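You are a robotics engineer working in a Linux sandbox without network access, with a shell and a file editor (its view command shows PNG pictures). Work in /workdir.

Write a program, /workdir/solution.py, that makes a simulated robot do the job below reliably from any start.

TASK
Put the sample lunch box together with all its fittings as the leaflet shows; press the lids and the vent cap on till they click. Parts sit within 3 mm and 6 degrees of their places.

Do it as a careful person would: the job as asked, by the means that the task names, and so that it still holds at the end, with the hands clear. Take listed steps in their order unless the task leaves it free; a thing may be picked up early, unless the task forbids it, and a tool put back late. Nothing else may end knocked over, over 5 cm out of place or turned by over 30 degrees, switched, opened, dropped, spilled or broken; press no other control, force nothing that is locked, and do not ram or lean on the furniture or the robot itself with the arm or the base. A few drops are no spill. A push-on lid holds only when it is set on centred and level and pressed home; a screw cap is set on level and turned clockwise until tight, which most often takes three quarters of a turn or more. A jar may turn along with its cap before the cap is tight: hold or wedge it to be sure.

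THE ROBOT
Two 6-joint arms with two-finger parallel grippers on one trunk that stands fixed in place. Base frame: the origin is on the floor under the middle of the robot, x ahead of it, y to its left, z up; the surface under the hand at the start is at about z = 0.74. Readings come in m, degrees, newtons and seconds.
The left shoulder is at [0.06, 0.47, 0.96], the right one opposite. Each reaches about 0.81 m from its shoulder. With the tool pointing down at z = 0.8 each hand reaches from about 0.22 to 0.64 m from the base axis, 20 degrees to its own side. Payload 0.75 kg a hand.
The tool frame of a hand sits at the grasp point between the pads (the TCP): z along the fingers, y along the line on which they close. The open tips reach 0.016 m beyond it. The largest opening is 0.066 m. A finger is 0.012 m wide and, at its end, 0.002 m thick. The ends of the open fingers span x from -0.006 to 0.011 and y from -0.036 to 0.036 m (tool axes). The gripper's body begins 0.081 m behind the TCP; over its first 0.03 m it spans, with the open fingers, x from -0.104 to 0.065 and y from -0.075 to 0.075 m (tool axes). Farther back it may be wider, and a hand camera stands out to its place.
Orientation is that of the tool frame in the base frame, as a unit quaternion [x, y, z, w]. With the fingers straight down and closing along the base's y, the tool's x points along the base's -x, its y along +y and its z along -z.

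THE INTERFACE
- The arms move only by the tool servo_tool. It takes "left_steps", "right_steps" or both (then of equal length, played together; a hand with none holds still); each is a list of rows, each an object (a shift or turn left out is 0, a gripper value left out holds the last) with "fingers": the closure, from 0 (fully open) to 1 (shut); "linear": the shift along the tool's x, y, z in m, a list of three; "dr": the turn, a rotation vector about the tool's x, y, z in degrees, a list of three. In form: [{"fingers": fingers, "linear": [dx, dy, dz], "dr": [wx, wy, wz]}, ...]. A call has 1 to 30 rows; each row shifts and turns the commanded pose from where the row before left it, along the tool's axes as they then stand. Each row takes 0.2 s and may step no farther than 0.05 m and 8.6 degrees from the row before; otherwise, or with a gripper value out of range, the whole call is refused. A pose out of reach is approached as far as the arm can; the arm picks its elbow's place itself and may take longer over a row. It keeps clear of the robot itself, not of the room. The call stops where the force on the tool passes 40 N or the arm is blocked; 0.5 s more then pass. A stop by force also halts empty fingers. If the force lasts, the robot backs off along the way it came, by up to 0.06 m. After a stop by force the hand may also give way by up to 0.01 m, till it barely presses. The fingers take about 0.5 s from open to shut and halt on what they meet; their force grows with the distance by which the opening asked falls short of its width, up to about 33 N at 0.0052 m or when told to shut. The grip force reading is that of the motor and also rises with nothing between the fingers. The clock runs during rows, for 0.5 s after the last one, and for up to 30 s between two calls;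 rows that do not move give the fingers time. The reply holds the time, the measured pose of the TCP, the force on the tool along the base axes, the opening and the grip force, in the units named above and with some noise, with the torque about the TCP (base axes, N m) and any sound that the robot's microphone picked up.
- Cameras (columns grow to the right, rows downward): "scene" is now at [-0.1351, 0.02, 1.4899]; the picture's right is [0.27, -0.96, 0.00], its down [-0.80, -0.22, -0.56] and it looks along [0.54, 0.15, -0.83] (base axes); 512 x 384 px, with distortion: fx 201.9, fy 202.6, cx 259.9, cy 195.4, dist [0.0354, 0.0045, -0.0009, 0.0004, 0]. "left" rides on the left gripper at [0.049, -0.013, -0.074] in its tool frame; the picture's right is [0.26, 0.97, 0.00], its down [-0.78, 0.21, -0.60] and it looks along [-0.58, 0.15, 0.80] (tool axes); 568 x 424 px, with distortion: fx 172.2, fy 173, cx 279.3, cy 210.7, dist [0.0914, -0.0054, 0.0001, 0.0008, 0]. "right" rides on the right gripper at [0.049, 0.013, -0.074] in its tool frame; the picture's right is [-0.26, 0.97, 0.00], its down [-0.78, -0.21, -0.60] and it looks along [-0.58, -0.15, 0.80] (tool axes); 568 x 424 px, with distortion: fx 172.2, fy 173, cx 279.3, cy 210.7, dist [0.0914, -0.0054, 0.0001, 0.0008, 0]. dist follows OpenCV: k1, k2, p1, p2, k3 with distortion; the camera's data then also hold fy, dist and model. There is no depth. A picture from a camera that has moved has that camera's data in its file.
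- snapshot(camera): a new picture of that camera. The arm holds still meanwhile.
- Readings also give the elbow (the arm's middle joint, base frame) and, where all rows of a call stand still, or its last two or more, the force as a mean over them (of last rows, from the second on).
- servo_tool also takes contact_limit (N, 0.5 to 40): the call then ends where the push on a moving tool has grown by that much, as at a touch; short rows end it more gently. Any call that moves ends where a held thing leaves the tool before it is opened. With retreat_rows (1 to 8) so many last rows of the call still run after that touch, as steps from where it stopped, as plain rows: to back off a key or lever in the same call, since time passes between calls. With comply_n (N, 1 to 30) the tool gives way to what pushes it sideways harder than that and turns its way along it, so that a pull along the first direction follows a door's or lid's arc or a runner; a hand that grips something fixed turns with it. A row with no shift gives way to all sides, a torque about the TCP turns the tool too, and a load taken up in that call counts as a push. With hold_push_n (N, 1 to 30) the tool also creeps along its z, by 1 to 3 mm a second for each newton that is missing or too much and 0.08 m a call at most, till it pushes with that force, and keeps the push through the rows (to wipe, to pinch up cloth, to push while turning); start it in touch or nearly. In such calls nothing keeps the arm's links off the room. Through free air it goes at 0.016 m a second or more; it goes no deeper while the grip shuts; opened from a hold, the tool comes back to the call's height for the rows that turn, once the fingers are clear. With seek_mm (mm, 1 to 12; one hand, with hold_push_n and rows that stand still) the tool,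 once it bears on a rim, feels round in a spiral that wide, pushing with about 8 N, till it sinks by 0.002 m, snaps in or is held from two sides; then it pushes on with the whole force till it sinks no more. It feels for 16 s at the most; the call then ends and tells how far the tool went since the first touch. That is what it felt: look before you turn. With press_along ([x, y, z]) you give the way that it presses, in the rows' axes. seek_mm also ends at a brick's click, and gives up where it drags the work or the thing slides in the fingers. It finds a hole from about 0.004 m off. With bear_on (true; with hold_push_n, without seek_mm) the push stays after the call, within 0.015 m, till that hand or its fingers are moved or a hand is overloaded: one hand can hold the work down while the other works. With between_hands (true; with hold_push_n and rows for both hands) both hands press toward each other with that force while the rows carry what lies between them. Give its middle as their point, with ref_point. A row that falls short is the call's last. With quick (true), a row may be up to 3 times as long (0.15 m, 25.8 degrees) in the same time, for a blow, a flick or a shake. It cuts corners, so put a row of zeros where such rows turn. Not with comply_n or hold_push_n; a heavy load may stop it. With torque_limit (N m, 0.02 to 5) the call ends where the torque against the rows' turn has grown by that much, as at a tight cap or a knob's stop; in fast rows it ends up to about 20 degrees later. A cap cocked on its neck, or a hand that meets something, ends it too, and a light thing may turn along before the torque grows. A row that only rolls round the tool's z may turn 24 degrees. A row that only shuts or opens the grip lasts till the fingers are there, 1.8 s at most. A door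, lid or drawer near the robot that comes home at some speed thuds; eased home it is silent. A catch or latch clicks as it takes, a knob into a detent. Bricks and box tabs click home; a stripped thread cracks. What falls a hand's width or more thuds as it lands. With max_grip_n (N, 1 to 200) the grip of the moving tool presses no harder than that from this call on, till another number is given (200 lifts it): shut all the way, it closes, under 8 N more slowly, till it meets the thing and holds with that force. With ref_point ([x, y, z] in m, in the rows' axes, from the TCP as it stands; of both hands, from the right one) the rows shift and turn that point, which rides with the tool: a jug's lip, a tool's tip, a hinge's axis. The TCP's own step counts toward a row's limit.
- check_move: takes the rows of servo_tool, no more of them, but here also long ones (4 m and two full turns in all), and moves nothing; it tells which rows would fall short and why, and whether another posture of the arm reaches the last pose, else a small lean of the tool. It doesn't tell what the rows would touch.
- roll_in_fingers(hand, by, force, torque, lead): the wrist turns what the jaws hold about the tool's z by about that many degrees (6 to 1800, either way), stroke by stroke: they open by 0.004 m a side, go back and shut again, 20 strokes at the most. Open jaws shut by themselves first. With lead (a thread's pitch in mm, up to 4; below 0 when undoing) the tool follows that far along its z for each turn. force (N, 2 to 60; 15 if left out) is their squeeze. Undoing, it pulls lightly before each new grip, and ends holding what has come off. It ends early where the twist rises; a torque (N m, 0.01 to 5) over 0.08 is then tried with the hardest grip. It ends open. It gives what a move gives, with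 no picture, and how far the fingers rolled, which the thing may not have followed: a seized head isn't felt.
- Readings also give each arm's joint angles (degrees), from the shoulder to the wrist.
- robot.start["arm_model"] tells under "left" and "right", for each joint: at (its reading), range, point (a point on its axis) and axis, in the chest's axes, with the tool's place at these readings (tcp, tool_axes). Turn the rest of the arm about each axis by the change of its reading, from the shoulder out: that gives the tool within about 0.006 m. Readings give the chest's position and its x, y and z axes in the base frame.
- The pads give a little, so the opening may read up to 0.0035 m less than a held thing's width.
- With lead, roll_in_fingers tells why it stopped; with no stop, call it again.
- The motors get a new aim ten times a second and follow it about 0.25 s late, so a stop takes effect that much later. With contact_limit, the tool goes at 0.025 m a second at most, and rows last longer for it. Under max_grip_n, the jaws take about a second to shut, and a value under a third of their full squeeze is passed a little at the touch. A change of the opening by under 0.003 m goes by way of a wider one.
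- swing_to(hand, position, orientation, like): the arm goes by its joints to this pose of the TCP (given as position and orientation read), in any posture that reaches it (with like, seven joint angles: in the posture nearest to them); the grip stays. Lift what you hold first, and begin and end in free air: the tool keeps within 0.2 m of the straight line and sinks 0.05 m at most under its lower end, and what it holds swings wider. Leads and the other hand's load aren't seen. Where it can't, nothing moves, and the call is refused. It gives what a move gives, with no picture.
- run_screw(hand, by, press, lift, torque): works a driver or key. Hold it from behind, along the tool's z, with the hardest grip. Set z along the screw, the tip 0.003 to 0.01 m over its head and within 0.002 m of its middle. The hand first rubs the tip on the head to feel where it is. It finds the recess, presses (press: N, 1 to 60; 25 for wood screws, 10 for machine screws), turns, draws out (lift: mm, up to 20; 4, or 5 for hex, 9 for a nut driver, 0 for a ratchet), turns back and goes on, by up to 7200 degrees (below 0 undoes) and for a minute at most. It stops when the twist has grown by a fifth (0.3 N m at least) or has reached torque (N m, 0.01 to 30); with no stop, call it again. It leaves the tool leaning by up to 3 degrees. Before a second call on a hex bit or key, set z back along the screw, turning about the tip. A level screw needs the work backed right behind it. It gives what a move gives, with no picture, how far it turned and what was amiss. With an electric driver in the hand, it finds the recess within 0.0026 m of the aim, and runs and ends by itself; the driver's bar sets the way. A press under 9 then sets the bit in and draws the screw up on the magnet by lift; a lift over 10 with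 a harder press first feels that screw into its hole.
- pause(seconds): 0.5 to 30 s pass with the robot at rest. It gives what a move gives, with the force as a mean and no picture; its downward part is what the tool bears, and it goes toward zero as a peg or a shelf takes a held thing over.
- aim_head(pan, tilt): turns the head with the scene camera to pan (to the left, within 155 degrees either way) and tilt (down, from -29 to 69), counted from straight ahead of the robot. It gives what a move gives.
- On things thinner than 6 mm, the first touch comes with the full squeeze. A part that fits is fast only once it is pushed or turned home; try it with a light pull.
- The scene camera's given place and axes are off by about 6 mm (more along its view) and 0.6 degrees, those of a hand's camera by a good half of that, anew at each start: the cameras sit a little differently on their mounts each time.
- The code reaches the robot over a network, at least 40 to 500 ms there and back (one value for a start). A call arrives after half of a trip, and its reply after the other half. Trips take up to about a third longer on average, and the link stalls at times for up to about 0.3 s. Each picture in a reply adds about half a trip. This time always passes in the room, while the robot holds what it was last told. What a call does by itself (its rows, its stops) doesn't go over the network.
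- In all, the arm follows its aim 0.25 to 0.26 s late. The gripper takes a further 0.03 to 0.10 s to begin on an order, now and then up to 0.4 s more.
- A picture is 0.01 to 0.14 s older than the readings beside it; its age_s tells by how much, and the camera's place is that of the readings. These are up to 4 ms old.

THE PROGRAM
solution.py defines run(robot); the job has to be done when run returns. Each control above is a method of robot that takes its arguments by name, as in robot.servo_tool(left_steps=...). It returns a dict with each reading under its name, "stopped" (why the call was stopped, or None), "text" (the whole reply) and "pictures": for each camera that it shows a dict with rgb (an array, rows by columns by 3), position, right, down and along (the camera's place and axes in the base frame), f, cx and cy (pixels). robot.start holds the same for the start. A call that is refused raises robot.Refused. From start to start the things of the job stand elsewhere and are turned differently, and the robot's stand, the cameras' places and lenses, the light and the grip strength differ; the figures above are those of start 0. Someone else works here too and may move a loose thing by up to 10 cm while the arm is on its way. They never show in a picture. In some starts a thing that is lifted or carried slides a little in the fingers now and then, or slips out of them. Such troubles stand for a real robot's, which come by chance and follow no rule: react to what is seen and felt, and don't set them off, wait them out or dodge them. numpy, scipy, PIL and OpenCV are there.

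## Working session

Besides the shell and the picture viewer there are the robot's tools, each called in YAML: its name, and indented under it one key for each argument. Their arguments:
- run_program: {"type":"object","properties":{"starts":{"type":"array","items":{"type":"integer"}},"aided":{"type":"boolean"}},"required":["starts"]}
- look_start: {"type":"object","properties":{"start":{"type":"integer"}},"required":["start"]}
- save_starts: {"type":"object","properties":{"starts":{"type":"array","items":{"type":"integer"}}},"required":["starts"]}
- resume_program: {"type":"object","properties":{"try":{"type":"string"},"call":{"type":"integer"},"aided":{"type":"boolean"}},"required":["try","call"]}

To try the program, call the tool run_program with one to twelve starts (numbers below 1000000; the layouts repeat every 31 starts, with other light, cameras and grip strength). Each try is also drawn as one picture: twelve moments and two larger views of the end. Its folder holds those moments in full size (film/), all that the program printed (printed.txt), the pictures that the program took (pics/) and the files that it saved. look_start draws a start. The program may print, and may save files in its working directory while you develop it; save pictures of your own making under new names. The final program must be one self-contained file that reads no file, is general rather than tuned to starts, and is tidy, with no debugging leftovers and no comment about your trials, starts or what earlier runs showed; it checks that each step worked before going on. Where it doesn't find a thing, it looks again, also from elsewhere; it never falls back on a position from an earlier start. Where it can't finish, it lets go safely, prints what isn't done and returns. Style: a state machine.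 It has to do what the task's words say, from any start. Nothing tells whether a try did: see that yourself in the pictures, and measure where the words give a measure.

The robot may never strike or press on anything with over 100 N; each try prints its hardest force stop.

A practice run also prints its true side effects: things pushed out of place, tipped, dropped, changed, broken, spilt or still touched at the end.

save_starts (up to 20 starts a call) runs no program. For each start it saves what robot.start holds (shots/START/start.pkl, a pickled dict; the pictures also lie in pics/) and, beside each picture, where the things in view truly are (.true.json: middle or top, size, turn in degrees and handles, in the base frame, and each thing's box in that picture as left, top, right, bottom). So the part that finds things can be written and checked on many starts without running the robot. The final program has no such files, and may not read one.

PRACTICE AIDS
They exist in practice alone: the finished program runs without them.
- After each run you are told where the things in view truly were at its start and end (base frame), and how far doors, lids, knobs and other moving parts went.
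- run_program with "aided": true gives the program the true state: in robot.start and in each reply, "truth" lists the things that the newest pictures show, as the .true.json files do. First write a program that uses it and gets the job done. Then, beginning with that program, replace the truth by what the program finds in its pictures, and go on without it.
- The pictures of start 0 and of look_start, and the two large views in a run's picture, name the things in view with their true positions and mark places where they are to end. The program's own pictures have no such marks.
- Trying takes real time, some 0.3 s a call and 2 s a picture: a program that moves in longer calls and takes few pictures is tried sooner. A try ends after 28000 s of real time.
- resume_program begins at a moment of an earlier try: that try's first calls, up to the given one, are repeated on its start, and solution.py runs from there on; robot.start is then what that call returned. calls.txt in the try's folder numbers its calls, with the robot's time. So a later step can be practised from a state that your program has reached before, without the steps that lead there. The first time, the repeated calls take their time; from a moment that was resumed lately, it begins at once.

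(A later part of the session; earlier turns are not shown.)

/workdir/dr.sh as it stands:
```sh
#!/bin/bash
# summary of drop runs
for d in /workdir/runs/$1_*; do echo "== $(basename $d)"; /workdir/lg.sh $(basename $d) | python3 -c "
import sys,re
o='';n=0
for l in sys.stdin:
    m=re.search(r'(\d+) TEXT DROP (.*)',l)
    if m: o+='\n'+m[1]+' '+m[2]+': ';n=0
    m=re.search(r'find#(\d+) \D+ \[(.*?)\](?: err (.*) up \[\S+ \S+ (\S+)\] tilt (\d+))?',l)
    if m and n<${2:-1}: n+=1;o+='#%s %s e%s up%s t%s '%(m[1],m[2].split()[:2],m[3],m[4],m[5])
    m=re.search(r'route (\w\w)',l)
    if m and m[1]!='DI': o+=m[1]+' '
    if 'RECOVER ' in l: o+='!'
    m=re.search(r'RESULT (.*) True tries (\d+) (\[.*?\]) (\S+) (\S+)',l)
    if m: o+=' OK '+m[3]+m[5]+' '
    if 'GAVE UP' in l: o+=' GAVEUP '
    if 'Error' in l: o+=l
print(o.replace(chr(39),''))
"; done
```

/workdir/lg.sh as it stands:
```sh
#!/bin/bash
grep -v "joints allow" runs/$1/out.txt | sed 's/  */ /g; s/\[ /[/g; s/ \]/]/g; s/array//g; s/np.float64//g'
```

run_program:
  starts: [147,148,149,150,151,152,153,154]
  aided: true

```text
start 147: the program ran to its end; ended at 1494 s after 779 calls; force stops 0; side effects: none; picture: runs/036_start147/film.png
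truly, at the start (base frame, m): sample lunch box middle [0.417, 0.014, 0.771], turned -88.0 degrees; grooved divider middle [0.388, 0.222, 0.762], turned 114.0 degrees; short divider middle [0.35, 0.205, 0.762], turned -66.0 degrees; orange sauce pot middle [0.311, -0.142, 0.754], turned 19.0 degrees; purple sauce pot middle [0.555, -0.23, 0.754], turned 73.0 degrees; cutlery rest middle [0.507, 0.218, 0.744], turned 87.0 degrees; thick spoon middle [0.267, -0.005, 0.746], turned 127.0 degrees; thick fork middle [0.481, -0.195, 0.746], turned -82.0 degrees; orange pot lid middle [0.378, -0.175, 0.746], turned -147.0 degrees; purple pot lid middle [0.59, -0.149, 0.746], turned 157.0 degrees; lunch box lid middle [0.573, -0.004, 0.757], turned -94.0 degrees; vent cap middle [0.236, -0.168, 0.748], turned -5.0 degrees; two numeral middle [0.335, -0.317, 0.78], turned -90.0 degrees; yuan sign middle [0.415, -0.317, 0.78], turned -90.0 degrees; seven numeral middle [0.335, -0.373, 0.78], turned -90.0 degrees; nine numeral middle [0.415, -0.373, 0.78], turned -90.0 degrees
truly, at the end (base frame, m): sample lunch box middle [0.417, 0.009, 0.771], turned -88.0 degrees; grooved divider middle [0.388, 0.222, 0.762], turned 114.0 degrees; short divider middle [0.35, 0.205, 0.762], turned -66.0 degrees; cutlery rest middle [0.417, 0.009, 0.783], turned -88.0 degrees; thick spoon middle [0.404, 0.008, 0.789], turned -87.0 degrees; thick fork middle [0.431, 0.008, 0.789], turned -88.0 degrees; orange pot lid middle [0.39, -0.042, 0.77], turned -38.0 degrees; purple pot lid middle [0.448, -0.04, 0.77], turned -154.0 degrees; lunch box lid middle [0.417, 0.009, 0.813], turned -87.0 degrees; vent cap middle [0.417, 0.009, 0.83], turned 101.0 degrees; seven numeral middle [0.335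, -0.373, 0.78], turned -90.0 degrees; yellow pane middle [0.482, 0.555, 0.811], turned -90.0 degrees; nine numeral middle [0.415, -0.373, 0.78], turned -90.0 degrees; numeral rail middle [0.3, -0.56, 0.758], turned -90.0 degrees; two numeral middle [0.335, -0.317, 0.78], turned -90.0 degrees; yellow pane middle [0.523, 0.555, 0.811], turned -90.0 degrees
The lunch box is put together.

start 148: the program ran to its end; ended at 1657 s after 760 calls; force stops 0; side effects: none; picture: runs/036_start148/film.png
truly, at the start (base frame, m): sample lunch box middle [0.51, 0.083, 0.771], turned -96.0 degrees; grooved divider middle [0.329, 0.264, 0.744], turned 91.0 degrees; short divider middle [0.393, 0.271, 0.762], turned -90.0 degrees; orange sauce pot middle [0.599, -0.144, 0.754], turned -119.0 degrees; purple sauce pot middle [0.508, -0.087, 0.754], turned -42.0 degrees; cutlery rest middle [0.636, 0.322, 0.744], turned 69.0 degrees; thick spoon middle [0.4, 0.109, 0.746], turned -89.0 degrees; thick fork middle [0.381, -0.176, 0.746], turned -93.0 degrees; orange pot lid middle [0.444, -0.173, 0.746], turned -105.0 degrees; purple pot lid middle [0.685, -0.154, 0.746], turned -147.0 degrees; lunch box lid middle [0.67, 0.06, 0.757], turned -90.0 degrees; vent cap middle [0.454, -0.058, 0.748], turned -8.0 degrees; two numeral middle [0.435, -0.267, 0.78], turned -90.0 degrees; seven numeral middle [0.435, -0.323, 0.78], turned -90.0 degrees; yuan sign middle [0.515, -0.267, 0.78], turned -90.0 degrees; divider holder middle [0.415, 0.271, 0.748], turned -90.0 degrees
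truly, at the end (base frame, m): sample lunch box middle [0.506, 0.078, 0.771], turned -96.0 degrees; grooved divider middle [0.329, 0.264, 0.744], turned 91.0 degrees; short divider middle [0.393, 0.271, 0.762], turned -90.0 degrees; cutlery rest middle [0.506, 0.078, 0.783], turned -96.0 degrees; thick spoon middle [0.492, 0.08, 0.789], turned -96.0 degrees; thick fork middle [0.518, 0.077, 0.789], turned -95.0 degrees; orange pot lid middle [0.472, 0.031, 0.77], turned -109.0 degrees; purple pot lid middle [0.529, 0.025, 0.77], turned 100.0 degrees; lunch box lid middle [0.506, 0.078, 0.813], turned -96.0 degrees; vent cap middle [0.506, 0.078, 0.83], turned 54.0 degrees; numeral rail middle [0.4, -0.51, 0.758], turned -90.0 degrees; seven numeral middle [0.435, -0.323, 0.78], turned -90.0 degrees; two numeral middle [0.435, -0.267, 0.78], turned -90.0 degrees; nine numeral middle [0.515, -0.323, 0.78], turned -90.0 degrees; price stand base middle [0.525, -0.51, 0.751], turned -90.0 degrees; divider holder middle [0.415, 0.271, 0.748], turned -90.0 degrees
The lunch box is put together.

start 149: the program ran to its end; ended at 1917 s after 953 calls; force stops 0; side effects: none; picture: runs/036_start149/film.png
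truly, at the start (base frame, m): sample lunch box middle [0.48, 0.01, 0.771], turned -90.0 degrees; grooved divider middle [0.366, 0.198, 0.762], turned 78.0 degrees; short divider middle [0.325, 0.207, 0.762], turned -102.0 degrees; orange sauce pot middle [0.315, -0.117, 0.754], turned -17.0 degrees; purple sauce pot middle [0.355, -0.223, 0.754], turned -31.0 degrees; cutlery rest middle [0.55, 0.268, 0.744], turned 42.0 degrees; thick spoon middle [0.313, 0.015, 0.746], turned -103.0 degrees; thick fork middle [0.377, 0.005, 0.746], turned -96.0 degrees; orange pot lid middle [0.504, -0.152, 0.746], turned -31.0 degrees; purple pot lid middle [0.601, -0.163, 0.746], turned 49.0 degrees; lunch box lid middle [0.62, 0.01, 0.757], turned -90.0 degrees; vent cap middle [0.413, -0.209, 0.748], turned -137.0 degrees; divider holder middle [0.347, 0.202, 0.748], turned -102.0 degrees; two numeral middle [0.385, -0.317, 0.78], turned -90.0 degrees; yuan sign middle [0.465, -0.317, 0.78], turned -90.0 degrees; seven numeral middle [0.385, -0.373, 0.78], turned -90.0 degrees
truly, at the end (base frame, m): sample lunch box middle [0.492, 0.013, 0.771], turned -86.0 degrees; grooved divider middle [0.366, 0.198, 0.762], turned 78.0 degrees; short divider middle [0.325, 0.207, 0.762], turned -102.0 degrees; cutlery rest middle [0.491, 0.013, 0.783], turned 94.0 degrees; thick spoon middle [0.144, -0.124, 0.055], turned -154.0 degrees; thick fork middle [0.35, 0.036, 0.749], turned -90.0 degrees; orange pot lid middle [0.465, -0.04, 0.77], turned -28.0 degrees; purple pot lid middle [0.523, -0.036, 0.77], turned -133.0 degrees; lunch box lid middle [0.492, 0.013, 0.813], turned -86.0 degrees; vent cap middle [0.492, 0.013, 0.83], turned 75.0 degrees; seven numeral middle [0.385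, -0.373, 0.78], turned -90.0 degrees; numeral rail middle [0.35, -0.56, 0.758], turned -90.0 degrees; two numeral middle [0.385, -0.317, 0.78], turned -90.0 degrees; nine numeral middle [0.465, -0.373, 0.78], turned -90.0 degrees; yellow pane middle [0.532, 0.555, 0.811], turned -90.0 degrees; lantern roof middle [0.405, 0.61, 0.775], turned -90.0 degrees
Not fitted: spoon, fork, box lid, vent cap, as the spoon is not to be found.
Not fitted: fork, box lid, vent cap, as the left arm finds no free way.
The lunch box is put together.

start 150: the program ran to its end; ended at 2221 s after 1139 calls; force stops 0; side effects: lunch vent on the floor; picture: runs/036_start150/film.png
truly, at the start (base frame, m): sample lunch box middle [0.415, 0.01, 0.771], turned -91.0 degrees; grooved divider middle [0.424, 0.23, 0.757], turned 72.0 degrees; short divider middle [0.273, 0.214, 0.762], turned -98.0 degrees; orange sauce pot middle [0.347, -0.216, 0.754], turned -137.0 degrees; purple sauce pot middle [0.505, -0.202, 0.754], turned 18.0 degrees; cutlery rest middle [0.564, 0.245, 0.744], turned 33.0 degrees; thick spoon middle [0.523, 0.138, 0.746], turned -4.0 degrees; thick fork middle [0.303, 0.001, 0.746], turned -91.0 degrees; orange pot lid middle [0.383, -0.132, 0.746], turned 105.0 degrees; purple pot lid middle [0.504, -0.142, 0.746], turned 177.0 degrees; lunch box lid middle [0.57, 0.01, 0.757], turned -90.0 degrees; vent cap middle [0.288, -0.172, 0.748], turned -7.0 degrees; two numeral middle [0.335, -0.317, 0.78], turned -90.0 degrees; yuan sign middle [0.415, -0.317, 0.78], turned -90.0 degrees; four numeral middle [0.495, -0.317, 0.78], turned -90.0 degrees; seven numeral middle [0.335, -0.373, 0.78], turned -90.0 degrees
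truly, at the end (base frame, m): sample lunch box middle [0.392, 0.027, 0.771], turned -90.0 degrees; grooved divider middle [0.424, 0.23, 0.757], turned 72.0 degrees; short divider middle [0.273, 0.214, 0.762], turned -98.0 degrees; purple sauce pot middle [0.421, -0.024, 0.758], turned -179.0 degrees; cutlery rest middle [0.393, 0.028, 0.783], turned 90.0 degrees; thick spoon middle [0.378, 0.027, 0.789], turned -89.0 degrees; thick fork middle [0.407, 0.028, 0.789], turned -91.0 degrees; orange pot lid middle [0.364, -0.023, 0.77], turned -157.0 degrees; purple pot lid middle [0.421, -0.024, 0.77], turned 60.0 degrees; lunch box lid middle [0.392, 0.027, 0.813], turned -90.0 degrees; seven numeral middle [0.333, -0.374, 0.78], turned -89.0 degrees; yellow pane middle [0.482, 0.555, 0.811], turned -90.0 degrees; nine numeral middle [0.413, -0.373, 0.78], turned -89.0 degrees; two numeral middle [0.33, -0.319, 0.78], turned -89.0 degrees; numeral rail middle [0.3, -0.56, 0.758], turned -90.0 degrees; yellow pane middle [0.523, 0.555, 0.811], turned -90.0 degrees
Not fitted: vent cap, as the vent cap is not to be found.
The lunch box is put together.

start 151: the program ran to its end; ended at 2155 s after 973 calls; force stops 0; side effects: none; picture: runs/036_start151/film.png
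truly, at the start (base frame, m): sample lunch box middle [0.464, 0.05, 0.771], turned -90.0 degrees; grooved divider middle [0.482, 0.283, 0.744], turned -85.0 degrees; short divider middle [0.331, 0.267, 0.762], turned -96.0 degrees; orange sauce pot middle [0.28, -0.152, 0.754], turned -89.0 degrees; purple sauce pot middle [0.343, -0.081, 0.754], turned 166.0 degrees; cutlery rest middle [0.614, 0.299, 0.744], turned 128.0 degrees; thick spoon middle [0.309, 0.101, 0.746], turned -89.0 degrees; thick fork middle [0.366, 0.07, 0.746], turned -93.0 degrees; orange pot lid middle [0.429, -0.136, 0.746], turned -4.0 degrees; purple pot lid middle [0.531, -0.154, 0.746], turned 164.0 degrees; lunch box lid middle [0.621, 0.078, 0.757], turned -95.0 degrees; vent cap middle [0.521, -0.094, 0.748], turned 49.0 degrees; two numeral middle [0.385, -0.267, 0.78], turned -90.0 degrees; seven numeral middle [0.385, -0.323, 0.78], turned -90.0 degrees; yuan sign middle [0.465, -0.267, 0.78], turned -90.0 degrees; nine numeral middle [0.465, -0.323, 0.78], turned -90.0 degrees
truly, at the end (base frame, m): sample lunch box middle [0.466, 0.053, 0.771], turned -91.0 degrees; grooved divider middle [0.482, 0.283, 0.744], turned -85.0 degrees; short divider middle [0.331, 0.267, 0.762], turned -96.0 degrees; cutlery rest middle [0.465, 0.054, 0.783], turned -91.0 degrees; thick spoon middle [0.451, 0.054, 0.789], turned -91.0 degrees; thick fork middle [0.479, 0.052, 0.789], turned -91.0 degrees; orange pot lid middle [0.436, 0.003, 0.77], turned -156.0 degrees; purple pot lid middle [0.494, 0.002, 0.77], turned -74.0 degrees; lunch box lid middle [0.466, 0.053, 0.813], turned -91.0 degrees; vent cap middle [0.466, 0.053, 0.83], turned -31.0 degrees; numeral rail middle [0.35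, -0.51, 0.758], turned -90.0 degrees; seven numeral middle [0.385, -0.323, 0.78], turned -90.0 degrees; price stand base middle [0.475, -0.51, 0.751], turned -90.0 degrees; nine numeral middle [0.465, -0.323, 0.78], turned -90.0 degrees; yellow pane middle [0.532, 0.605, 0.811], turned -90.0 degrees; two numeral middle [0.385, -0.267, 0.78], turned -90.0 degrees
The lunch box is put together.

start 152: the program ran to its end; ended at 1892 s after 967 calls; force stops 0; side effects: lunch cap purple on the floor; picture: runs/036_start152/film.png
truly, at the start (base frame, m): sample lunch box middle [0.48, 0.01, 0.771], turned -90.0 degrees; grooved divider middle [0.426, 0.286, 0.744], turned -37.0 degrees; short divider middle [0.321, 0.186, 0.762], turned -89.0 degrees; orange sauce pot middle [0.37, -0.186, 0.754], turned 0.0 degrees; purple sauce pot middle [0.492, -0.198, 0.754], turned 157.0 degrees; cutlery rest middle [0.608, 0.214, 0.744], turned 31.0 degrees; thick spoon middle [0.309, -0.014, 0.746], turned -89.0 degrees; thick fork middle [0.377, 0.025, 0.746], turned -80.0 degrees; orange pot lid middle [0.295, -0.155, 0.746], turned 130.0 degrees; purple pot lid middle [0.583, -0.177, 0.746], turned -29.0 degrees; lunch box lid middle [0.62, 0.01, 0.757], turned -90.0 degrees; vent cap middle [0.469, -0.138, 0.748], turned 172.0 degrees; two numeral middle [0.385, -0.317, 0.78], turned -90.0 degrees; divider holder middle [0.343, 0.187, 0.748], turned -89.0 degrees; yuan sign middle [0.465, -0.317, 0.78], turned -90.0 degrees; seven numeral middle [0.385, -0.373, 0.78], turned -90.0 degrees
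truly, at the end (base frame, m): sample lunch box middle [0.485, 0.006, 0.771], turned -86.0 degrees; grooved divider middle [0.426, 0.286, 0.744], turned -37.0 degrees; short divider middle [0.321, 0.186, 0.762], turned -89.0 degrees; purple sauce pot middle [0.518, -0.043, 0.758], turned -19.0 degrees; cutlery rest middle [0.485, 0.007, 0.783], turned -86.0 degrees; thick spoon middle [0.471, 0.006, 0.789], turned -86.0 degrees; thick fork middle [0.499, 0.007, 0.789], turned -86.0 degrees; orange pot lid middle [0.46, -0.047, 0.77], turned 175.0 degrees; lunch box lid middle [0.485, 0.006, 0.813], turned -86.0 degrees; vent cap middle [0.485, 0.006, 0.83], turned 100.0 degrees; seven numeral middle [0.385, -0.373, 0.78], turned -90.0 degrees; numeral rail middle [0.35, -0.56, 0.758], turned -90.0 degrees; nine numeral middle [0.465, -0.373, 0.78], turned -90.0 degrees; two numeral middle [0.385, -0.317, 0.78], turned -90.0 degrees; yellow pane middle [0.532, 0.555, 0.811], turned -90.0 degrees; lantern roof middle [0.405, 0.61, 0.775], turned -90.0 degrees
Not fitted: purple pot lid, cutlery rest, spoon, fork, box lid, vent cap, as the purple pot lid is not to be found.
The lunch box is put together.

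start 153: the program ran to its end; ended at 2032 s after 797 calls; force stops 0; side effects: none; picture: runs/036_start153/film.png
truly, at the start (base frame, m): sample lunch box middle [0.48, 0.06, 0.771], turned -90.0 degrees; grooved divider middle [0.275, 0.259, 0.744], turned 95.0 degrees; short divider middle [0.347, 0.257, 0.762], turned -91.0 degrees; orange sauce pot middle [0.32, -0.146, 0.754], turned -167.0 degrees; purple sauce pot middle [0.572, -0.152, 0.754], turned 6.0 degrees; cutlery rest middle [0.551, 0.277, 0.744], turned -140.0 degrees; thick spoon middle [0.311, 0.017, 0.746], turned -104.0 degrees; thick fork middle [0.377, 0.072, 0.746], turned -89.0 degrees; orange pot lid middle [0.532, -0.082, 0.746], turned -72.0 degrees; purple pot lid middle [0.392, -0.105, 0.746], turned -124.0 degrees; lunch box lid middle [0.62, 0.06, 0.757], turned -90.0 degrees; vent cap middle [0.629, -0.099, 0.748], turned 175.0 degrees; divider holder middle [0.369, 0.257, 0.748], turned -91.0 degrees; two numeral middle [0.385, -0.267, 0.78], turned -90.0 degrees; yuan sign middle [0.465, -0.267, 0.78], turned -90.0 degrees; seven numeral middle [0.385, -0.323, 0.78], turned -90.0 degrees
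truly, at the end (base frame, m): sample lunch box middle [0.478, 0.056, 0.771], turned -90.0 degrees; grooved divider middle [0.275, 0.259, 0.744], turned 95.0 degrees; short divider middle [0.346, 0.258, 0.762], turned -91.0 degrees; cutlery rest middle [0.479, 0.056, 0.783], turned -90.0 degrees; thick spoon middle [0.465, 0.055, 0.789], turned -90.0 degrees; thick fork middle [0.492, 0.056, 0.789], turned -90.0 degrees; orange pot lid middle [0.449, 0.005, 0.77], turned -12.0 degrees; purple pot lid middle [0.507, 0.005, 0.77], turned 118.0 degrees; lunch box lid middle [0.478, 0.056, 0.813], turned -90.0 degrees; vent cap middle [0.478, 0.056, 0.83], turned -32.0 degrees; numeral rail middle [0.35, -0.51, 0.758], turned -90.0 degrees; seven numeral middle [0.385, -0.323, 0.78], turned -90.0 degrees; price stand base middle [0.475, -0.51, 0.751], turned -90.0 degrees; nine numeral middle [0.465, -0.323, 0.78], turned -90.0 degrees; two numeral middle [0.385, -0.267, 0.78], turned -90.0 degrees; yellow pane middle [0.532, 0.605, 0.811], turned -90.0 degrees
The lunch box is put together.

start 154: the program ran to its end; ended at 1977 s after 1054 calls; force stops 2, the hardest at 40 N; side effects: none; picture: runs/036_start154/film.png
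truly, at the start (base frame, m): sample lunch box middle [0.43, 0.06, 0.771], turned -90.0 degrees; grooved divider middle [0.323, 0.227, 0.762], turned 86.0 degrees; short divider middle [0.281, 0.23, 0.762], turned -94.0 degrees; orange sauce pot middle [0.432, -0.1, 0.754], turned -78.0 degrees; purple sauce pot middle [0.288, -0.153, 0.754], turned 21.0 degrees; cutlery rest middle [0.489, 0.273, 0.744], turned 160.0 degrees; thick spoon middle [0.262, 0.031, 0.746], turned -86.0 degrees; thick fork middle [0.324, 0.004, 0.746], turned -77.0 degrees; orange pot lid middle [0.531, -0.172, 0.746], turned 151.0 degrees; purple pot lid middle [0.455, -0.172, 0.746], turned -178.0 degrees; lunch box lid middle [0.588, -0.02, 0.757], turned -94.0 degrees; vent cap middle [0.375, -0.182, 0.748], turned -85.0 degrees; two numeral middle [0.335, -0.267, 0.78], turned -90.0 degrees; yuan sign middle [0.415, -0.267, 0.78], turned -90.0 degrees; divider holder middle [0.303, 0.229, 0.748], turned -94.0 degrees; seven numeral middle [0.335, -0.323, 0.78], turned -90.0 degrees
truly, at the end (base frame, m): sample lunch box middle [0.425, 0.121, 0.771], turned -90.0 degrees; grooved divider middle [0.323, 0.227, 0.762], turned 86.0 degrees; short divider middle [0.281, 0.23, 0.762], turned -94.0 degrees; cutlery rest middle [0.425, 0.122, 0.783], turned -90.0 degrees; thick fork middle [0.44, 0.122, 0.789], turned -90.0 degrees; orange pot lid middle [0.397, 0.071, 0.77], turned 99.0 degrees; purple pot lid middle [0.455, 0.071, 0.77], turned -176.0 degrees; lunch box lid middle [0.425, 0.121, 0.813], turned -90.0 degrees; vent cap middle [0.425, 0.121, 0.83], turned 19.0 degrees; numeral rail middle [0.3, -0.51, 0.758], turned -90.0 degrees; seven numeral middle [0.336, -0.324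, 0.78], turned -92.0 degrees; yellow pane middle [0.482, 0.605, 0.811], turned -90.0 degrees; price stand base middle [0.425, -0.51, 0.751], turned -90.0 degrees; nine numeral middle [0.416, -0.327, 0.78], turned -92.0 degrees; yellow pane middle [0.523, 0.605, 0.811], turned -90.0 degrees; two numeral middle [0.338, -0.267, 0.78], turned -92.0 degrees
Not fitted: spoon, fork, box lid, vent cap, as the spoon is not to be found.
The lunch box is put together.
```

```bash
cd /workdir && ./dr.sh 036
```

```text
== 036_start147
#19 [147., 142.] e[0.5 -0.9 0.6] up1. t0 
158 orange pot natural 7.93 0: !#24 [140., 125.] e[-1.8 -0.3 0.7] up1. t0  OK [51.1 -27.8 18.]0 
262 purple pot side 90.00 80: !#38 [138., 129.] e[-1.6 -0.1 0.4] up-1. t180 RE  OK [51.1 29.2 18.]0 
416 orange pot lid box 18.43 0: !#56 [89., 86.] e[2.5 -7.2 -9.] up1. t180 HA  OK [50. -28.8 30.]0 
556 purple pot lid box 4.96 0: !#74 [172., 156.] e[-0.8 -1.2 -0.2] up1. t180 HA  OK [51.1 29.2 30.]0 
719 cutlery rest natural 14.62 0: !#92 [179., 165.] e[-0.4 -2.5 1.6] up1. t0  OK [0. 1. 43.]0 
808 spoon box 5.36 0: !#103 [113., 111.] e[-0.4 -1.2 -0.6] up-0.7 t35  OK [1.5 -14.1 49.]0 
1022 fork over 135.00 180: !#119 [149., 149.] e[-2.5 -0.3 1.6] up-1. t180 HA  OK [0.5 13. 49.]0  OK [1.5 14. 49.]0  OK [0. -0. 73.]0 
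1395 vent cap box 17.76 0: !#157 [173., 155.] e[-3. -1.8 0.2] up1. t0  OK [-0. 0. 90.]0 
== 036_start148
#19 [183., 183.] e[-6.7 -0.1 1.6] up-0. t90 RE  OK [51.3 -28.8 18.]0 
249 purple pot natural 9.92 0: !#34 [155., 141.] e[-4.5 0.7 0.4] up1. t0  OK [51.1 30.5 18.]0 RE  OK [50.8 -29.7 30.]0 RE 
489 purple pot lid side 90.00 30: !#59 [180., 165.] e[-5.3 -0.6 0.] up1. t180 HA  OK [51.3 28.5 30.]0 
670 cutlery rest natural 10.36 0: !#77 [161., 146.] e[-6.1 -0.2 1.5] up1. t0  OK [0. 0. 43.]0 
778 spoon over 135.00 150: !#88 [157., 149.] e[-5.8 0.7 0.2] up0. t90 HA  OK [0.5 -14. 49.]0 
981 fork over 135.00 70: !#106 [149., 147.] e[-5.4 0.8 0.9] up1. t180 HA  OK [0.7 12.1 49.]0 DR  OK [0. 0. 73.]0 
1396 vent cap side 90.00 20: !#142 [132., 129.] e[-4.2 -1. -1.9] up1. t90 !RE !! OK [0. -0. 90.]0 
== 036_start149
#19 [154., 147.] e[-2.5 2.2 0.8] up1. t0 
171 orange pot over 135.00 180: !#24 [164., 158.] e[-1.8 0.8 0.9] up-0. t90 RE  OK [51. -29. 18.]0  OK [52. 28. 18.]0  OK [51. -29. 30.]0 
440 purple pot lid box 14.10 0: !#54 [146., 127.] e[-1.2 1.1 1.6] up0.9 t153 HA  OK [50.5 29.1 30.]0 
650 cutlery rest box 19.64 0: !#79 [136., 87.] e[-3.2 1.4 1.] up1. t15  OK [-0. 0. 43.]0 
794 spoon side 90.00 60: !#93 [-10., -10.] eNone upNone tNone !!!!!!!!! GAVEUP 
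1471 fork over 135.00 150: !!!!!!!!!! GAVEUP DR #189 [132., 119.] e[-2.5 0.7 1.3] up1. t0 ! OK [-0. 0. 73.]0 
1806 vent cap box 1.91 0: !#224 [116., 113.] e[-2. 3.4 0.3] up1. t90  OK [-0. 0. 90.]0 
== 036_start150
!#33 [141., 134.] e[-0.2 -2.2 0.5] up1. t0 
254 orange pot over 135.00 160: !#38 [160., 144.] e[-1.1 -2.7 0.5] up1. t0  OK [50.5 -30.1 18.]0 
381 purple pot box 1.06 0: !#52 [142., 136.] e[-1.3 -2.4 -0.5] up-1. t180 HA ! OK [50.5 28.9 18.]0 
639 orange pot lid natural 25.79 0: !#77 [162., 154.] e[-2.4 -2.3 0.9] up1. t0  OK [50.5 -29.1 30.]0 
761 purple pot lid over 135.00 190: !#92 [166., 150.] e[-2.4 -2.1 0.5] up1. t180 HA  OK [50.5 28.9 30.]0 
963 cutlery rest natural 21.77 0: !#114 [174., 159.] e[-0.1 -4.7 0.6] up1. t0  OK [-1. -0. 43.]0 
1065 spoon side 90.00 80: !#125 [161., 156.] e[-2.8 -1.2 0.8] up1. t0  OK [-0.8 -13. 49.]0 
1252 fork over 135.00 180: !#139 [168., 154.] e[-3.1 -0. 0.7] up1. t0  OK [-0.3 15. 49.]0  OK [0.2 -13. 49.]0  OK [0. 0. 73.]0 
1723 vent cap natural 28.65 0: !#176 [-15.] eNone upNone tNone !!!!!!!!! GAVEUP 
== 036_start151
#19 [171., 163.] e[1.8 0.2 -2.5] up0.1 t90 
193 orange pot over 135.00 140: !#24 [150., 137.] e[4.3 2.1 0.3] up1. t0  OK [50. -29. 18.]0 
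304 purple pot box 14.91 0: !#38 [138., 129.] e[5.6 1.2 0.2] up-1. t180 RE  OK [51. 29. 18.]0 
520 orange pot lid over 135.00 160: !#56 [178., 163.] e[4.3 0.6 0.7] up1. t0  OK [50. -28. 30.]0 
648 purple pot lid box 17.12 0: !#70 [165., 155.] e[4.1 0.7 -0.6] up1. t0 HA !HA  OK [50.5 28.1 30.]0 
1061 cutlery rest natural 23.10 0: !#114 [158., 145.] e[3.2 1.5 1.9] up1. t0  OK [-1. 0. 43.]0 
1162 spoon natural 27.65 0: !#125 [161., 148.] e[4. 0.6 -0.2] up0. t90 HA  OK [0.8 -13. 49.]0 
1370 fork box 8.84 0: !#143 [105., 105.] e[-23.1 45. -6.7] up1. t88 HA  OK [0.3 15. 49.]0  OK [0.2 13. 49.]0  OK [0. 0. 73.]0 
2037 vent cap natural 11.23 0: !#189 [156., 143.] e[5.7 3.9 0.4] up1. t0  OK [0. 0. 90.]0 
== 036_start152
#19 [167., 164.] e[1.5 0.6 -3.5] up0. t90 
178 orange pot side 90.00 70: !#24 [141., 132.] e[-1.4 -0.5 0.7] up-1. t166 HA  OK [51.5 -28.9 18.]0 
394 purple pot natural 16.38 0: !#48 [157., 140.] e[-1.6 -0.4 1.2] up1. t0  OK [52. 28.2 18.]0 ! OK [50.6 -28.7 30.]0 
643 purple pot lid box 13.10 0: !#77 [-11.] eNone upNone tNone !!!!!!!!! GAVEUP 
1153 cutlery rest natural 13.32 0: !#170 [166., 152.] e[-0. -2.5 0.3] up1. t0  OK [0. 0. 43.]0 
1250 spoon box 15.59 0: !#181 [99., 99.] e[-1.6 -0.9 -0.2] up-0.4 t92 HA  OK [-1.7 -13.9 49.]0 
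1459 fork box 12.79 0: !#199 [168., 152.] e[-2.6 -0.8 0.9] up1. t0  OK [-0.3 14. 49.]0 DR  OK [0. -0. 73.]0 
1772 vent cap natural 12.44 0: !#229 [125., 125.] e[-1.4 -1.5 4.6] up0. t90  OK [-0. 0. 90.]0 
== 036_start153
#19 [163., 163.] e[-1.2 -0.2 -2.5] up0. t90 
214 orange pot over 135.00 140: !#24 [159., 154.] e[-7.5 1.9 2.7] up0. t90 RE  OK [50.5 -28.9 18.]0 
411 purple pot over 135.00 90: !#42 [106., 106.] e[-4.1 -0.6 3.9] up-0.2 t90  OK [50.5 30.1 18.]0 
559 orange pot lid over 135.00 160: !#56 [166., 151.] e[-5. -2.3 0.2] up1. t0  OK [50.5 -28.9 30.]0 
712 purple pot lid over 135.00 160: !#70 [122., 100.] e[-2.2 -1.2 -1.3] up0. t90 RE !RE !HA  OK [51. 28.2 30.]0 !
1069 cutlery rest natural 7.57 0: !#100 [154., 139.] e[-1.5 -4.6 1.4] up1. t0  OK [-1. 0. 43.]0 
1191 spoon over 135.00 150: !#111 [165., 127.] e[-3.7 -1.4 0.8] up1. t180  OK [0.8 -14. 49.]180 
1406 fork box 12.38 0: !#127 [156., 146.] e[-2.7 -3.7 -0.6] up1. t0  OK [-0.8 14. 49.]0 !! OK [-0. 0. 73.]0 
1775 vent cap over 135.00 80: !#158 [137., 137.] e[-4. -1.6 -0.3] up0. t85 RE ! OK [0. 0. 90.]0 
== 036_start154
!#33 [147., 135.] e[2.6 -2. 0.9] up1. t0 
298 orange pot over 135.00 160: !#46 [128., 114.] e[0.6 -0.4 0.8] up1. t180 RE !RE !RE !RE !RE !RE ! OK [51. -29. 18.]0 ! OK [50. 29. 18.]0 RE 
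698 orange pot lid over 135.00 160: !#90 [159., 144.] e[1. -2.7 0.3] up1. t0 RE  OK [51. -28. 30.]0 RE 
844 purple pot lid box 1.94 0: !#108 [178., 163.] e[1.6 -3.5 -0.1] up1. t180 HA  OK [50.5 29.1 30.]0 
1001 cutlery rest natural 10.19 0: !#126 [139., 124.] e[2.9 -2.8 1.9] up1. t0  OK [0. 0. 43.]0 
1087 spoon over 135.00 150: !#137 [-4., -7.] eNone upNone tNone !!!!!!!!! GAVEUP 
1671 fork natural 18.11 0: !#230 [147., 140.] e[2.1 -4.1 0.4] up0. t90 HA  OK [-0.8 14. 49.]0  OK [0. 0. 73.]0  OK [0. 0. 90.]0 
```

```bash
cd /workdir && cat src/n_job.py
```

```text
# ---------------------------------------------------------------- the state machine

State = Enum("State", "CALIBRATE CHOOSE SEARCH INSPECT REVIEW PLAN APPROACH DRAG PICK HAND_OVER LAY_DOWN BRING LOWER "
                      "PRESS RELEASE CHECK NUDGE RECOVER FINISH END")


class Job:
    """Each state is a method of the same name, which does one step and gives the next state."""

    SURVEY = ((305, 180, -12, 15), (370, 120, -4, -20), (490, 190, 8, 30), (440, 320, -4, 0))
    CALIBRATION = ((0, 0, 220, 66), (-30, -65, 200, 66), (30, -130, 200, 50), (0, 0, 160, 66), (30, 65, 200, 40),
                   (-30, 130, 200, 66))
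    FEELING = [(0, 0)] * 3 + [(0, 0.9), (0.9, 0), (0, -0.9), (-0.9, 0),
                              (1.2, 1.2), (-1.2, -1.2), (1.2, -1.2), (-1.2, 1.2)]
    PATIENCE = 10

    def __init__(self, robot):
        self.robot = robot
        self.arms = [Arm(robot, "left"), Arm(robot, "right")]
        self.bench = Bench()
        self.hands = Hands(self.arms, self.bench)
        self.calibrated = self.ribs_known = False
        self.part = self.origin = self.route = self.arm = self.trouble = self.missing = None
        self.setbacks = self.tries = self.reviews = 0

    def run(self):
        state = State.CALIBRATE
        while state is not State.END:
            try:
                state = getattr(self, state.name.lower())()
            except (Trouble, self.robot.Refused) as trouble:
                self.trouble, self.setbacks = trouble, self.setbacks + 1
                state = State.RECOVER if self.setbacks < self.PATIENCE + 4 else State.FINISH

    def survey(self, aside=0.0):
        """Pictures of the whole table, each with the arm that took it."""
        shots = []
        for arm, (x, y, tilt, roll) in itertools.product(self.arms[::-1], self.SURVEY):
            pose = shift(x, 20 + (y + aside) * arm.outward, 1025) @ spin(Y, 180 - tilt) @ spin(Z, roll * arm.outward)
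            self.hands.go(arm, arm.angles_for(pose), WIDEST)
            shots.append((arm, arm.look().picture))
        return shots

    def calibrate(self):
        """Finds the box, calibrates both arms on it and on their fingers, and finds everything else."""
        bench, box = self.bench, self.bench.box
        for arm in self.arms:
            arm.swing(self.hands.home(arm))
        shots = self.survey(-30 * (self.setbacks % 3))
        for arm in self.arms:
            arm.tint = table_tint(views_of(shot for shot in shots if shot[0] is arm))
        box.local = None
        box.pose = Finder(bench, views_of(shots)).roughly(box)
        calibration, close_shots, seen = Calibration(self.arms, box), [], []
        for arm, picture in shots:
            calibration.learn_fingers(arm, picture, WIDEST)
        for arm, (forearm, roll, distance, opening) in itertools.product(self.arms, self.CALIBRATION):
            angles, _ = viewpoint(arm, bench.room(), box.middle, distance, lambda angles, sights: (
                abs(angles[:, [3, 5]] - (forearm, roll)).sum(1) / 2 + 0.7 * angle_between(sights, -Z)
                + np.maximum(50 - angles[:, 2], 0)))
            self.hands.go(arm, angles, opening)
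            close_shots.append((arm, arm.look().picture))
            calibration.learn_fingers(*close_shots[-1], arm.opening)
            seen.append(calibration.learn_box(*close_shots[-1], arm.opening))
            if seen[-3:].count(False) == 3 or seen[-6:].count(False) > 3:
                raise Trouble("the box is not where it was")
        matchers = [Matcher(view, box.shape) for view in views_of(close_shots)]
        box.pose = max((box.pose @ turned for turned in TWOFOLD), key=lambda pose: sum(
            matcher.refine(pose, pose, spread(1, 1, 1, 0.5, 0.5, 0.5)).support for matcher in matchers))
        Finder(bench, views_of(shots), box.middle, 420).take_stock()
        if len(bench.known()) < len(bench.things):
            Finder(bench, views_of(shots + self.survey(50)), box.middle, 420).take_stock()
        self.calibrated = True
        return State.CHOOSE

    def choose(self):
        """Takes up the first part that isn't fitted yet."""
        part = next((part for part in self.bench.parts if not part.fitted), None)
        if part is not self.part:
            self.part, self.setbacks = part, 0
        if part is None:
            return State.FINISH
        if self.missing or part.local is None:
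            return State.SEARCH
        if isinstance(part.carrier, Arm):
            return State.BRING
        if part is self.bench.lid and self.reviews < 4:
            return State.REVIEW
        return State.INSPECT if part is self.bench.grooved else State.PLAN

    def search(self):
        """Looks for a thing around where it was, then over the whole table."""
        thing = self.missing or self.part
        if not any(finder.relocate(thing) for finder in self.finders(thing)):
            raise Trouble(f"the {thing.name} is not to be found")
        self.missing = None
        doubtful = thing.round or thing.slides or not upright(thing.pose)
        return State.INSPECT if thing is self.part and doubtful else State.CHOOSE

    def finders(self, thing):
        if thing.placed:
            middle = np.r_[thing.middle[:2], TABLE]
            views = [self.hands.view(middle, 230, -Z + 0.45 * side * Y + 0.2 * X) for side in (-1, 1)]
            yield Finder(self.bench, views, middle, 170)
        yield Finder(self.bench, views_of(self.survey(60 * (int(self.setbacks + 1) % 3 - 1))))

    def inspect(self):
        """Looks closely which way up a part lies."""
        part, before = self.part, self.part.pose
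        along = turn(Z * heading(np.cross(Z, before[:3, 2]) if part.round else before[:3, 0])) @ X
        across = np.cross(Z, along)
        views = [self.hands.view(part.middle, 140, *(-Z + 0.65 * (end * along + side * across) for end in (-1, 1)))
                 for side in (-1, 1)]
        if not part.plate:
            views.append(self.hands.view(part.middle, 140, -Z))
        if not Finder(self.bench, views, part.middle, 50).relocate(part):
            raise Lost(part)
        if part.round:
            read_mouth(part, views)
        if part is self.bench.grooved:
            self.find_ribs(views, before)
        return State.PLAN

    def find_ribs(self, views, before):
        """Ribs that don't show on the grooved divider are underneath."""
        part = self.part
        self.ribs_known = read_ribs(part, views)
        if not self.ribs_known and part.pose[2, 2] > 0.8:
            raise Trouble("the divider's ribs are not to be seen")
        if not self.ribs_known:
            part.pose = min(part.pose @ FLIPS, key=lambda pose: 3 * pose[2, 1] - pose[:3, 0] @ before[:3, 0])

    def review(self):
        """Before the lid goes on, sees that no loose piece has been shifted since it was laid in."""
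        bench = self.bench
        self.reviews += 1
        for piece in (part for part in bench.parts if part.slides):
            view = self.hands.view(piece.middle, 150, -Z)
            if (bench.refit(view, bench.box, resting_doubt(SAME, 4, 3))
                    and bench.refit(view, piece, resting_doubt(SAME, 2, 1.5)) and piece.astray > 2.1):
                self.part, piece.fitted = piece, False
                return State.CHECK
        return State.PLAN

    def plan(self):
        self.route = Planner(self.arms, self.bench, self.part).best()
        if np.isinf(self.route.cost):
            self.missing = self.part
            raise Trouble(f"the {self.part.name} is out of reach")
        self.arm = self.route.arm
        return State.APPROACH

    def approach(self):
        """Goes over the part and sees that it still lies as the plan has it."""
        arm, part, route = self.arm, self.part, self.route
        if part is self.bench.lid and route.way is Way.DIRECT:
            reach = Reach(arm, self.bench.room(part), part.goal, part.turns, [Grasp(*route.hold[:2], 0)], 3)
            self.hands.go(arm, arm.angles_for(shift(z=25) @ part.goal @ reach.hold(0).pose), WIDEST)
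            self.bench.require(arm.look(), self.bench.box, resting_doubt(SAME, 4, 3))
        planned = part.pose
        height = 45 if route.way is Way.DRAG else RISE
        self.hands.go(arm, arm.angles_for(shift(z=height) @ planned @ route.hold.pose), WIDEST)
        self.bench.require(arm.look(), part, resting_doubt(planned, 5, 5))
        if max(apart(planned, part.pose)) > 9:
            raise Trouble(f"the {part.name} lies differently")
        return State.DRAG if route.way is Way.DRAG else State.PICK

    def drag(self):
        self.hands.drag(self.arm, self.part, self.route.hold, self.route.spot)
        self.missing, self.setbacks = self.part, self.setbacks + 1
        return State.SEARCH if self.setbacks < self.PATIENCE else State.FINISH

    def pick(self):
        self.origin = self.part.pose
        self.hands.pick(self.arm, self.part, self.route.hold)
        return {Way.DIRECT: State.BRING, Way.HAND_OVER: State.HAND_OVER, Way.RELAY: State.LAY_DOWN}[self.route.way]

    def hand_over(self):
        if self.part is self.bench.grooved and not self.ribs_known:
            self.ribs_known = read_ribs(self.part, [self.hands.show_ribs(self.arm)])
            if not self.ribs_known:
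                raise Trouble("the divider's ribs are not to be seen")
            self.arm.note_hold()
        self.arm = self.hands.hand_over(self.arm)
        return State.BRING

    def lay_down(self):
        self.hands.lay_down(self.arm, self.route.spot)
        self.setbacks += 0.5
        return State.CHOOSE if self.setbacks < self.PATIENCE else State.FINISH

    def bring(self):
        self.hands.bring(self.arm)
        self.tries = 0
        return State.LOWER

    def lower(self):
        """Tries the seat; where the part is held up, it tries again a little to one side."""
        if self.tries == len(self.FEELING):
            raise Trouble(f"the {self.part.name} doesn't go into its place")
        self.tries += 1
        if not self.hands.lower(self.arm, shift(*self.FEELING[self.tries - 1])):
            return State.LOWER
        return State.PRESS if self.part.snaps else State.RELEASE

    def press(self):
        """Presses ever harder till the part clicks."""
        for force in (15, 22, 29, 35):
            if self.arm.sounds:
                break
            self.arm.push(force)
        return State.RELEASE if self.arm.sounds else State.LOWER

    def release(self):
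        self.hands.let_go(self.arm, self.part.base)
        self.part.pose = self.part.goal
        self.hands.rise(self.arm)
        return State.CHECK

    def check(self):
        """Sees whether the part sits in its seat."""
        bench, part = self.bench, self.part
        self.arm.grip(WIDEST)
        view = self.hands.view(part.middle, 150, -Z) if part.slides else self.arm.look()
        if part is not bench.lid:
            bench.refit(view, bench.landmark, resting_doubt(SAME, 4, 3))
        if not (bench.refit(view, part, resting_doubt(SAME, 1.5, 1.5)) or part.snaps
                or bench.refit(view, part, (3, 3, 3, 4, 4, 3))):
            raise Lost(part)
        if part.slides and 1.7 + 0.1 * self.setbacks < part.astray < 7 and self.setbacks < self.PATIENCE:
            return State.NUDGE
        distance, angle = apart(part.pose, part.goal)
        askew = distance > 2 + 0.25 * self.setbacks + part.plate or angle > 5
        if self.arm.sounds[-1] == "pop" if part.snaps else askew:
            part.ride(None, part.pose)
            raise Trouble(f"the {part.name} doesn't sit well")
        part.fitted = True
        if part is bench.lid:
            bench.close()
        else:
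            part.pose = between(part.goal, part.pose, 0.5)
        return State.CHOOSE

    def nudge(self):
        self.plan()
        self.setbacks += 1
        self.hands.nudge(self.arm, self.part, self.route.hold)
        return State.RELEASE

    def recover(self):
        """Gets the hands clear and starts the part anew; a load is kept only while the box is looked for."""
        if isinstance(self.trouble, Lost):
            self.missing = self.trouble.thing
        for arm in sorted(self.arms, key=self.hands.holds):
            arm.anchored &= not isinstance(self.trouble, Halted)
            if arm.load is not None and not self.hands.holds(arm):
                self.missing = arm.load
            self.hands.withdraw(arm)
        if self.setbacks >= self.PATIENCE:
            return State.FINISH
        for arm in self.arms:
            if arm.load is not None and self.missing is not self.bench.landmark:
                self.arm, self.route, self.missing = arm, self.way_out(arm), arm.load
                return State.LAY_DOWN
        return State.CHOOSE if self.calibrated else State.CALIBRATE

    def way_out(self, arm):
        """The route to a free spot for an arm's load, or else back to where it was picked up."""
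        route = cheapest(Planner(self.arms, self.bench, arm.load).ways_out(arm))
        return route if np.isfinite(route.cost) else route._replace(spot=self.origin)

    def finish(self):
        """Lays down what is still held, clears the hands and tells what is left undone."""
        for arm in sorted(self.arms, key=self.hands.holds):
            try:
                self.hands.withdraw(arm)
                if arm.load is not None:
                    self.hands.lay_down(arm, self.way_out(arm).spot)
                self.hands.park(arm)
            except (Trouble, self.robot.Refused) as trouble:
                print(f"The {arm.side} arm is not parked: {trouble}.")
        undone = [part.name for part in self.bench.parts if not part.fitted]
        print(f"Not fitted: {', '.join(undone)}, as {self.trouble}." if undone else "The lunch box is put together.")
        return State.END


def run(robot):
    Job(robot).run()
```

```bash
cd /workdir && cat ft.sh; ./ft.sh 036_start149 1440 1560 | cut -c1-220 | head -70
```

```text
#!/bin/bash
# ft.sh run from to
/workdir/lg.sh $1 | awk -v a=$2 -v b=$3 '$1>=a && $1<=b' | grep -v "CHOOSE\|APPROACH\|PLAN\|SEARCH" | cut -c1-140
1442 !! RECOVERY GAVE UP spoon
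1442 route DIRECT left 27.81 open 19 at [-20. 0. 13.2] tilt 19.74
1447 fit#182 fork 0.81 155 d [1.4 2.3 0.3 -0. -0.1 2.] err [-2.3 2.4 0.9] tilt 0
1447 PICK
1449 line dz -54 miss [0.9 0.3 0.3] w 28.0
1449 fit#183 fork 0.81 162 d [0.4 -0.2 -0.1 0. -0.1 0.1] err [-1.8 2.2 0.6] tilt 0
1451 grip 19.00 -> 18.90 0.00
1453 line dz -16 miss [0.6 -0.2 0.9] w 18.9
1454 grip 0.00 -> 11.90 29.90
1457 line dz 70 miss [0.5 1.5 -1.8] w 11.9
1457 fit#184 fork tight 0.86 122 d [0. 0.7 -0.2 0.4 -0.2 0.2] err [-1.7 1. -0.3] tilt 1
1457 fit#184 fork loose 0.86 121 d [0. 0.7 -0.2 0.5 -0.2 0.2] err [-1.7 1. -0.2] tilt 1
1471 TEXT DROP fork over 135.00 150
1472 grip 24.00 -> 23.80 0.10
1472 RECOVER !! dropped
1474 grip 19.00 -> 18.90 0.00
1475 line dz 27 miss [-0.2 -0.4 -2.5] w 18.9
1476 RECOVER !! the left arm finds no free way
1476 RECOVER !! the left arm finds no free way
1476 RECOVER !! the left arm finds no free way
1476 RECOVER !! the left arm finds no free way
1476 RECOVER !! the left arm finds no free way
1476 RECOVER !! the left arm finds no free way
1476 RECOVER !! the left arm finds no free way
1476 RECOVER !! the left arm finds no free way
1476 RECOVER !! the left arm finds no free way
1476 FINISH
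1490 !! RECOVERY GAVE UP fork
1490 REVIEW
1500 fit#185 box 0.00 0 d [0. 0. 0. 0. 0. 0.] err [-1.9 1.9 0.7] tilt 0
1513 fit#186 box 0.72 253 d [-0.4 0.5 -0.6 0.1 0.5 0.1] err [-2.3 2.4 0.2] tilt 0
1513 fit#186 fork 0.20 138 d [-2.3 3. -0. 0.1 -0. 0.6] err [-11.6 -3.4 136.8] tilt 90
1513 route DRAG left 60.93 open 0 at [86.2 1.4 12.9] tilt 24.00 [619.2 122.6]
1521 fit#187 box lid 0.74 218 d [-1.2 -0.8 0.1 -0.1 0.1 -0.3] err [-1.3 1.6 1.] tilt 0
1521 DRAG
1523 line dz -34 miss [1.4 -0.9 2.] w 0.0
1525 line dz -14 miss [1.3 0.2 2.8] w 0.0
1531 line dz -0 miss [-2.9 1.8 -4.3] w 0.0
1532 line dz 45 miss [-2.7 0.5 -2.7] w 0.0
1541 find#189 box lid [132. 119. 107. 106.] err [-2.5 0.7 1.3] up [-0. 0. 1.] tilt 0
1541 REVIEW
```

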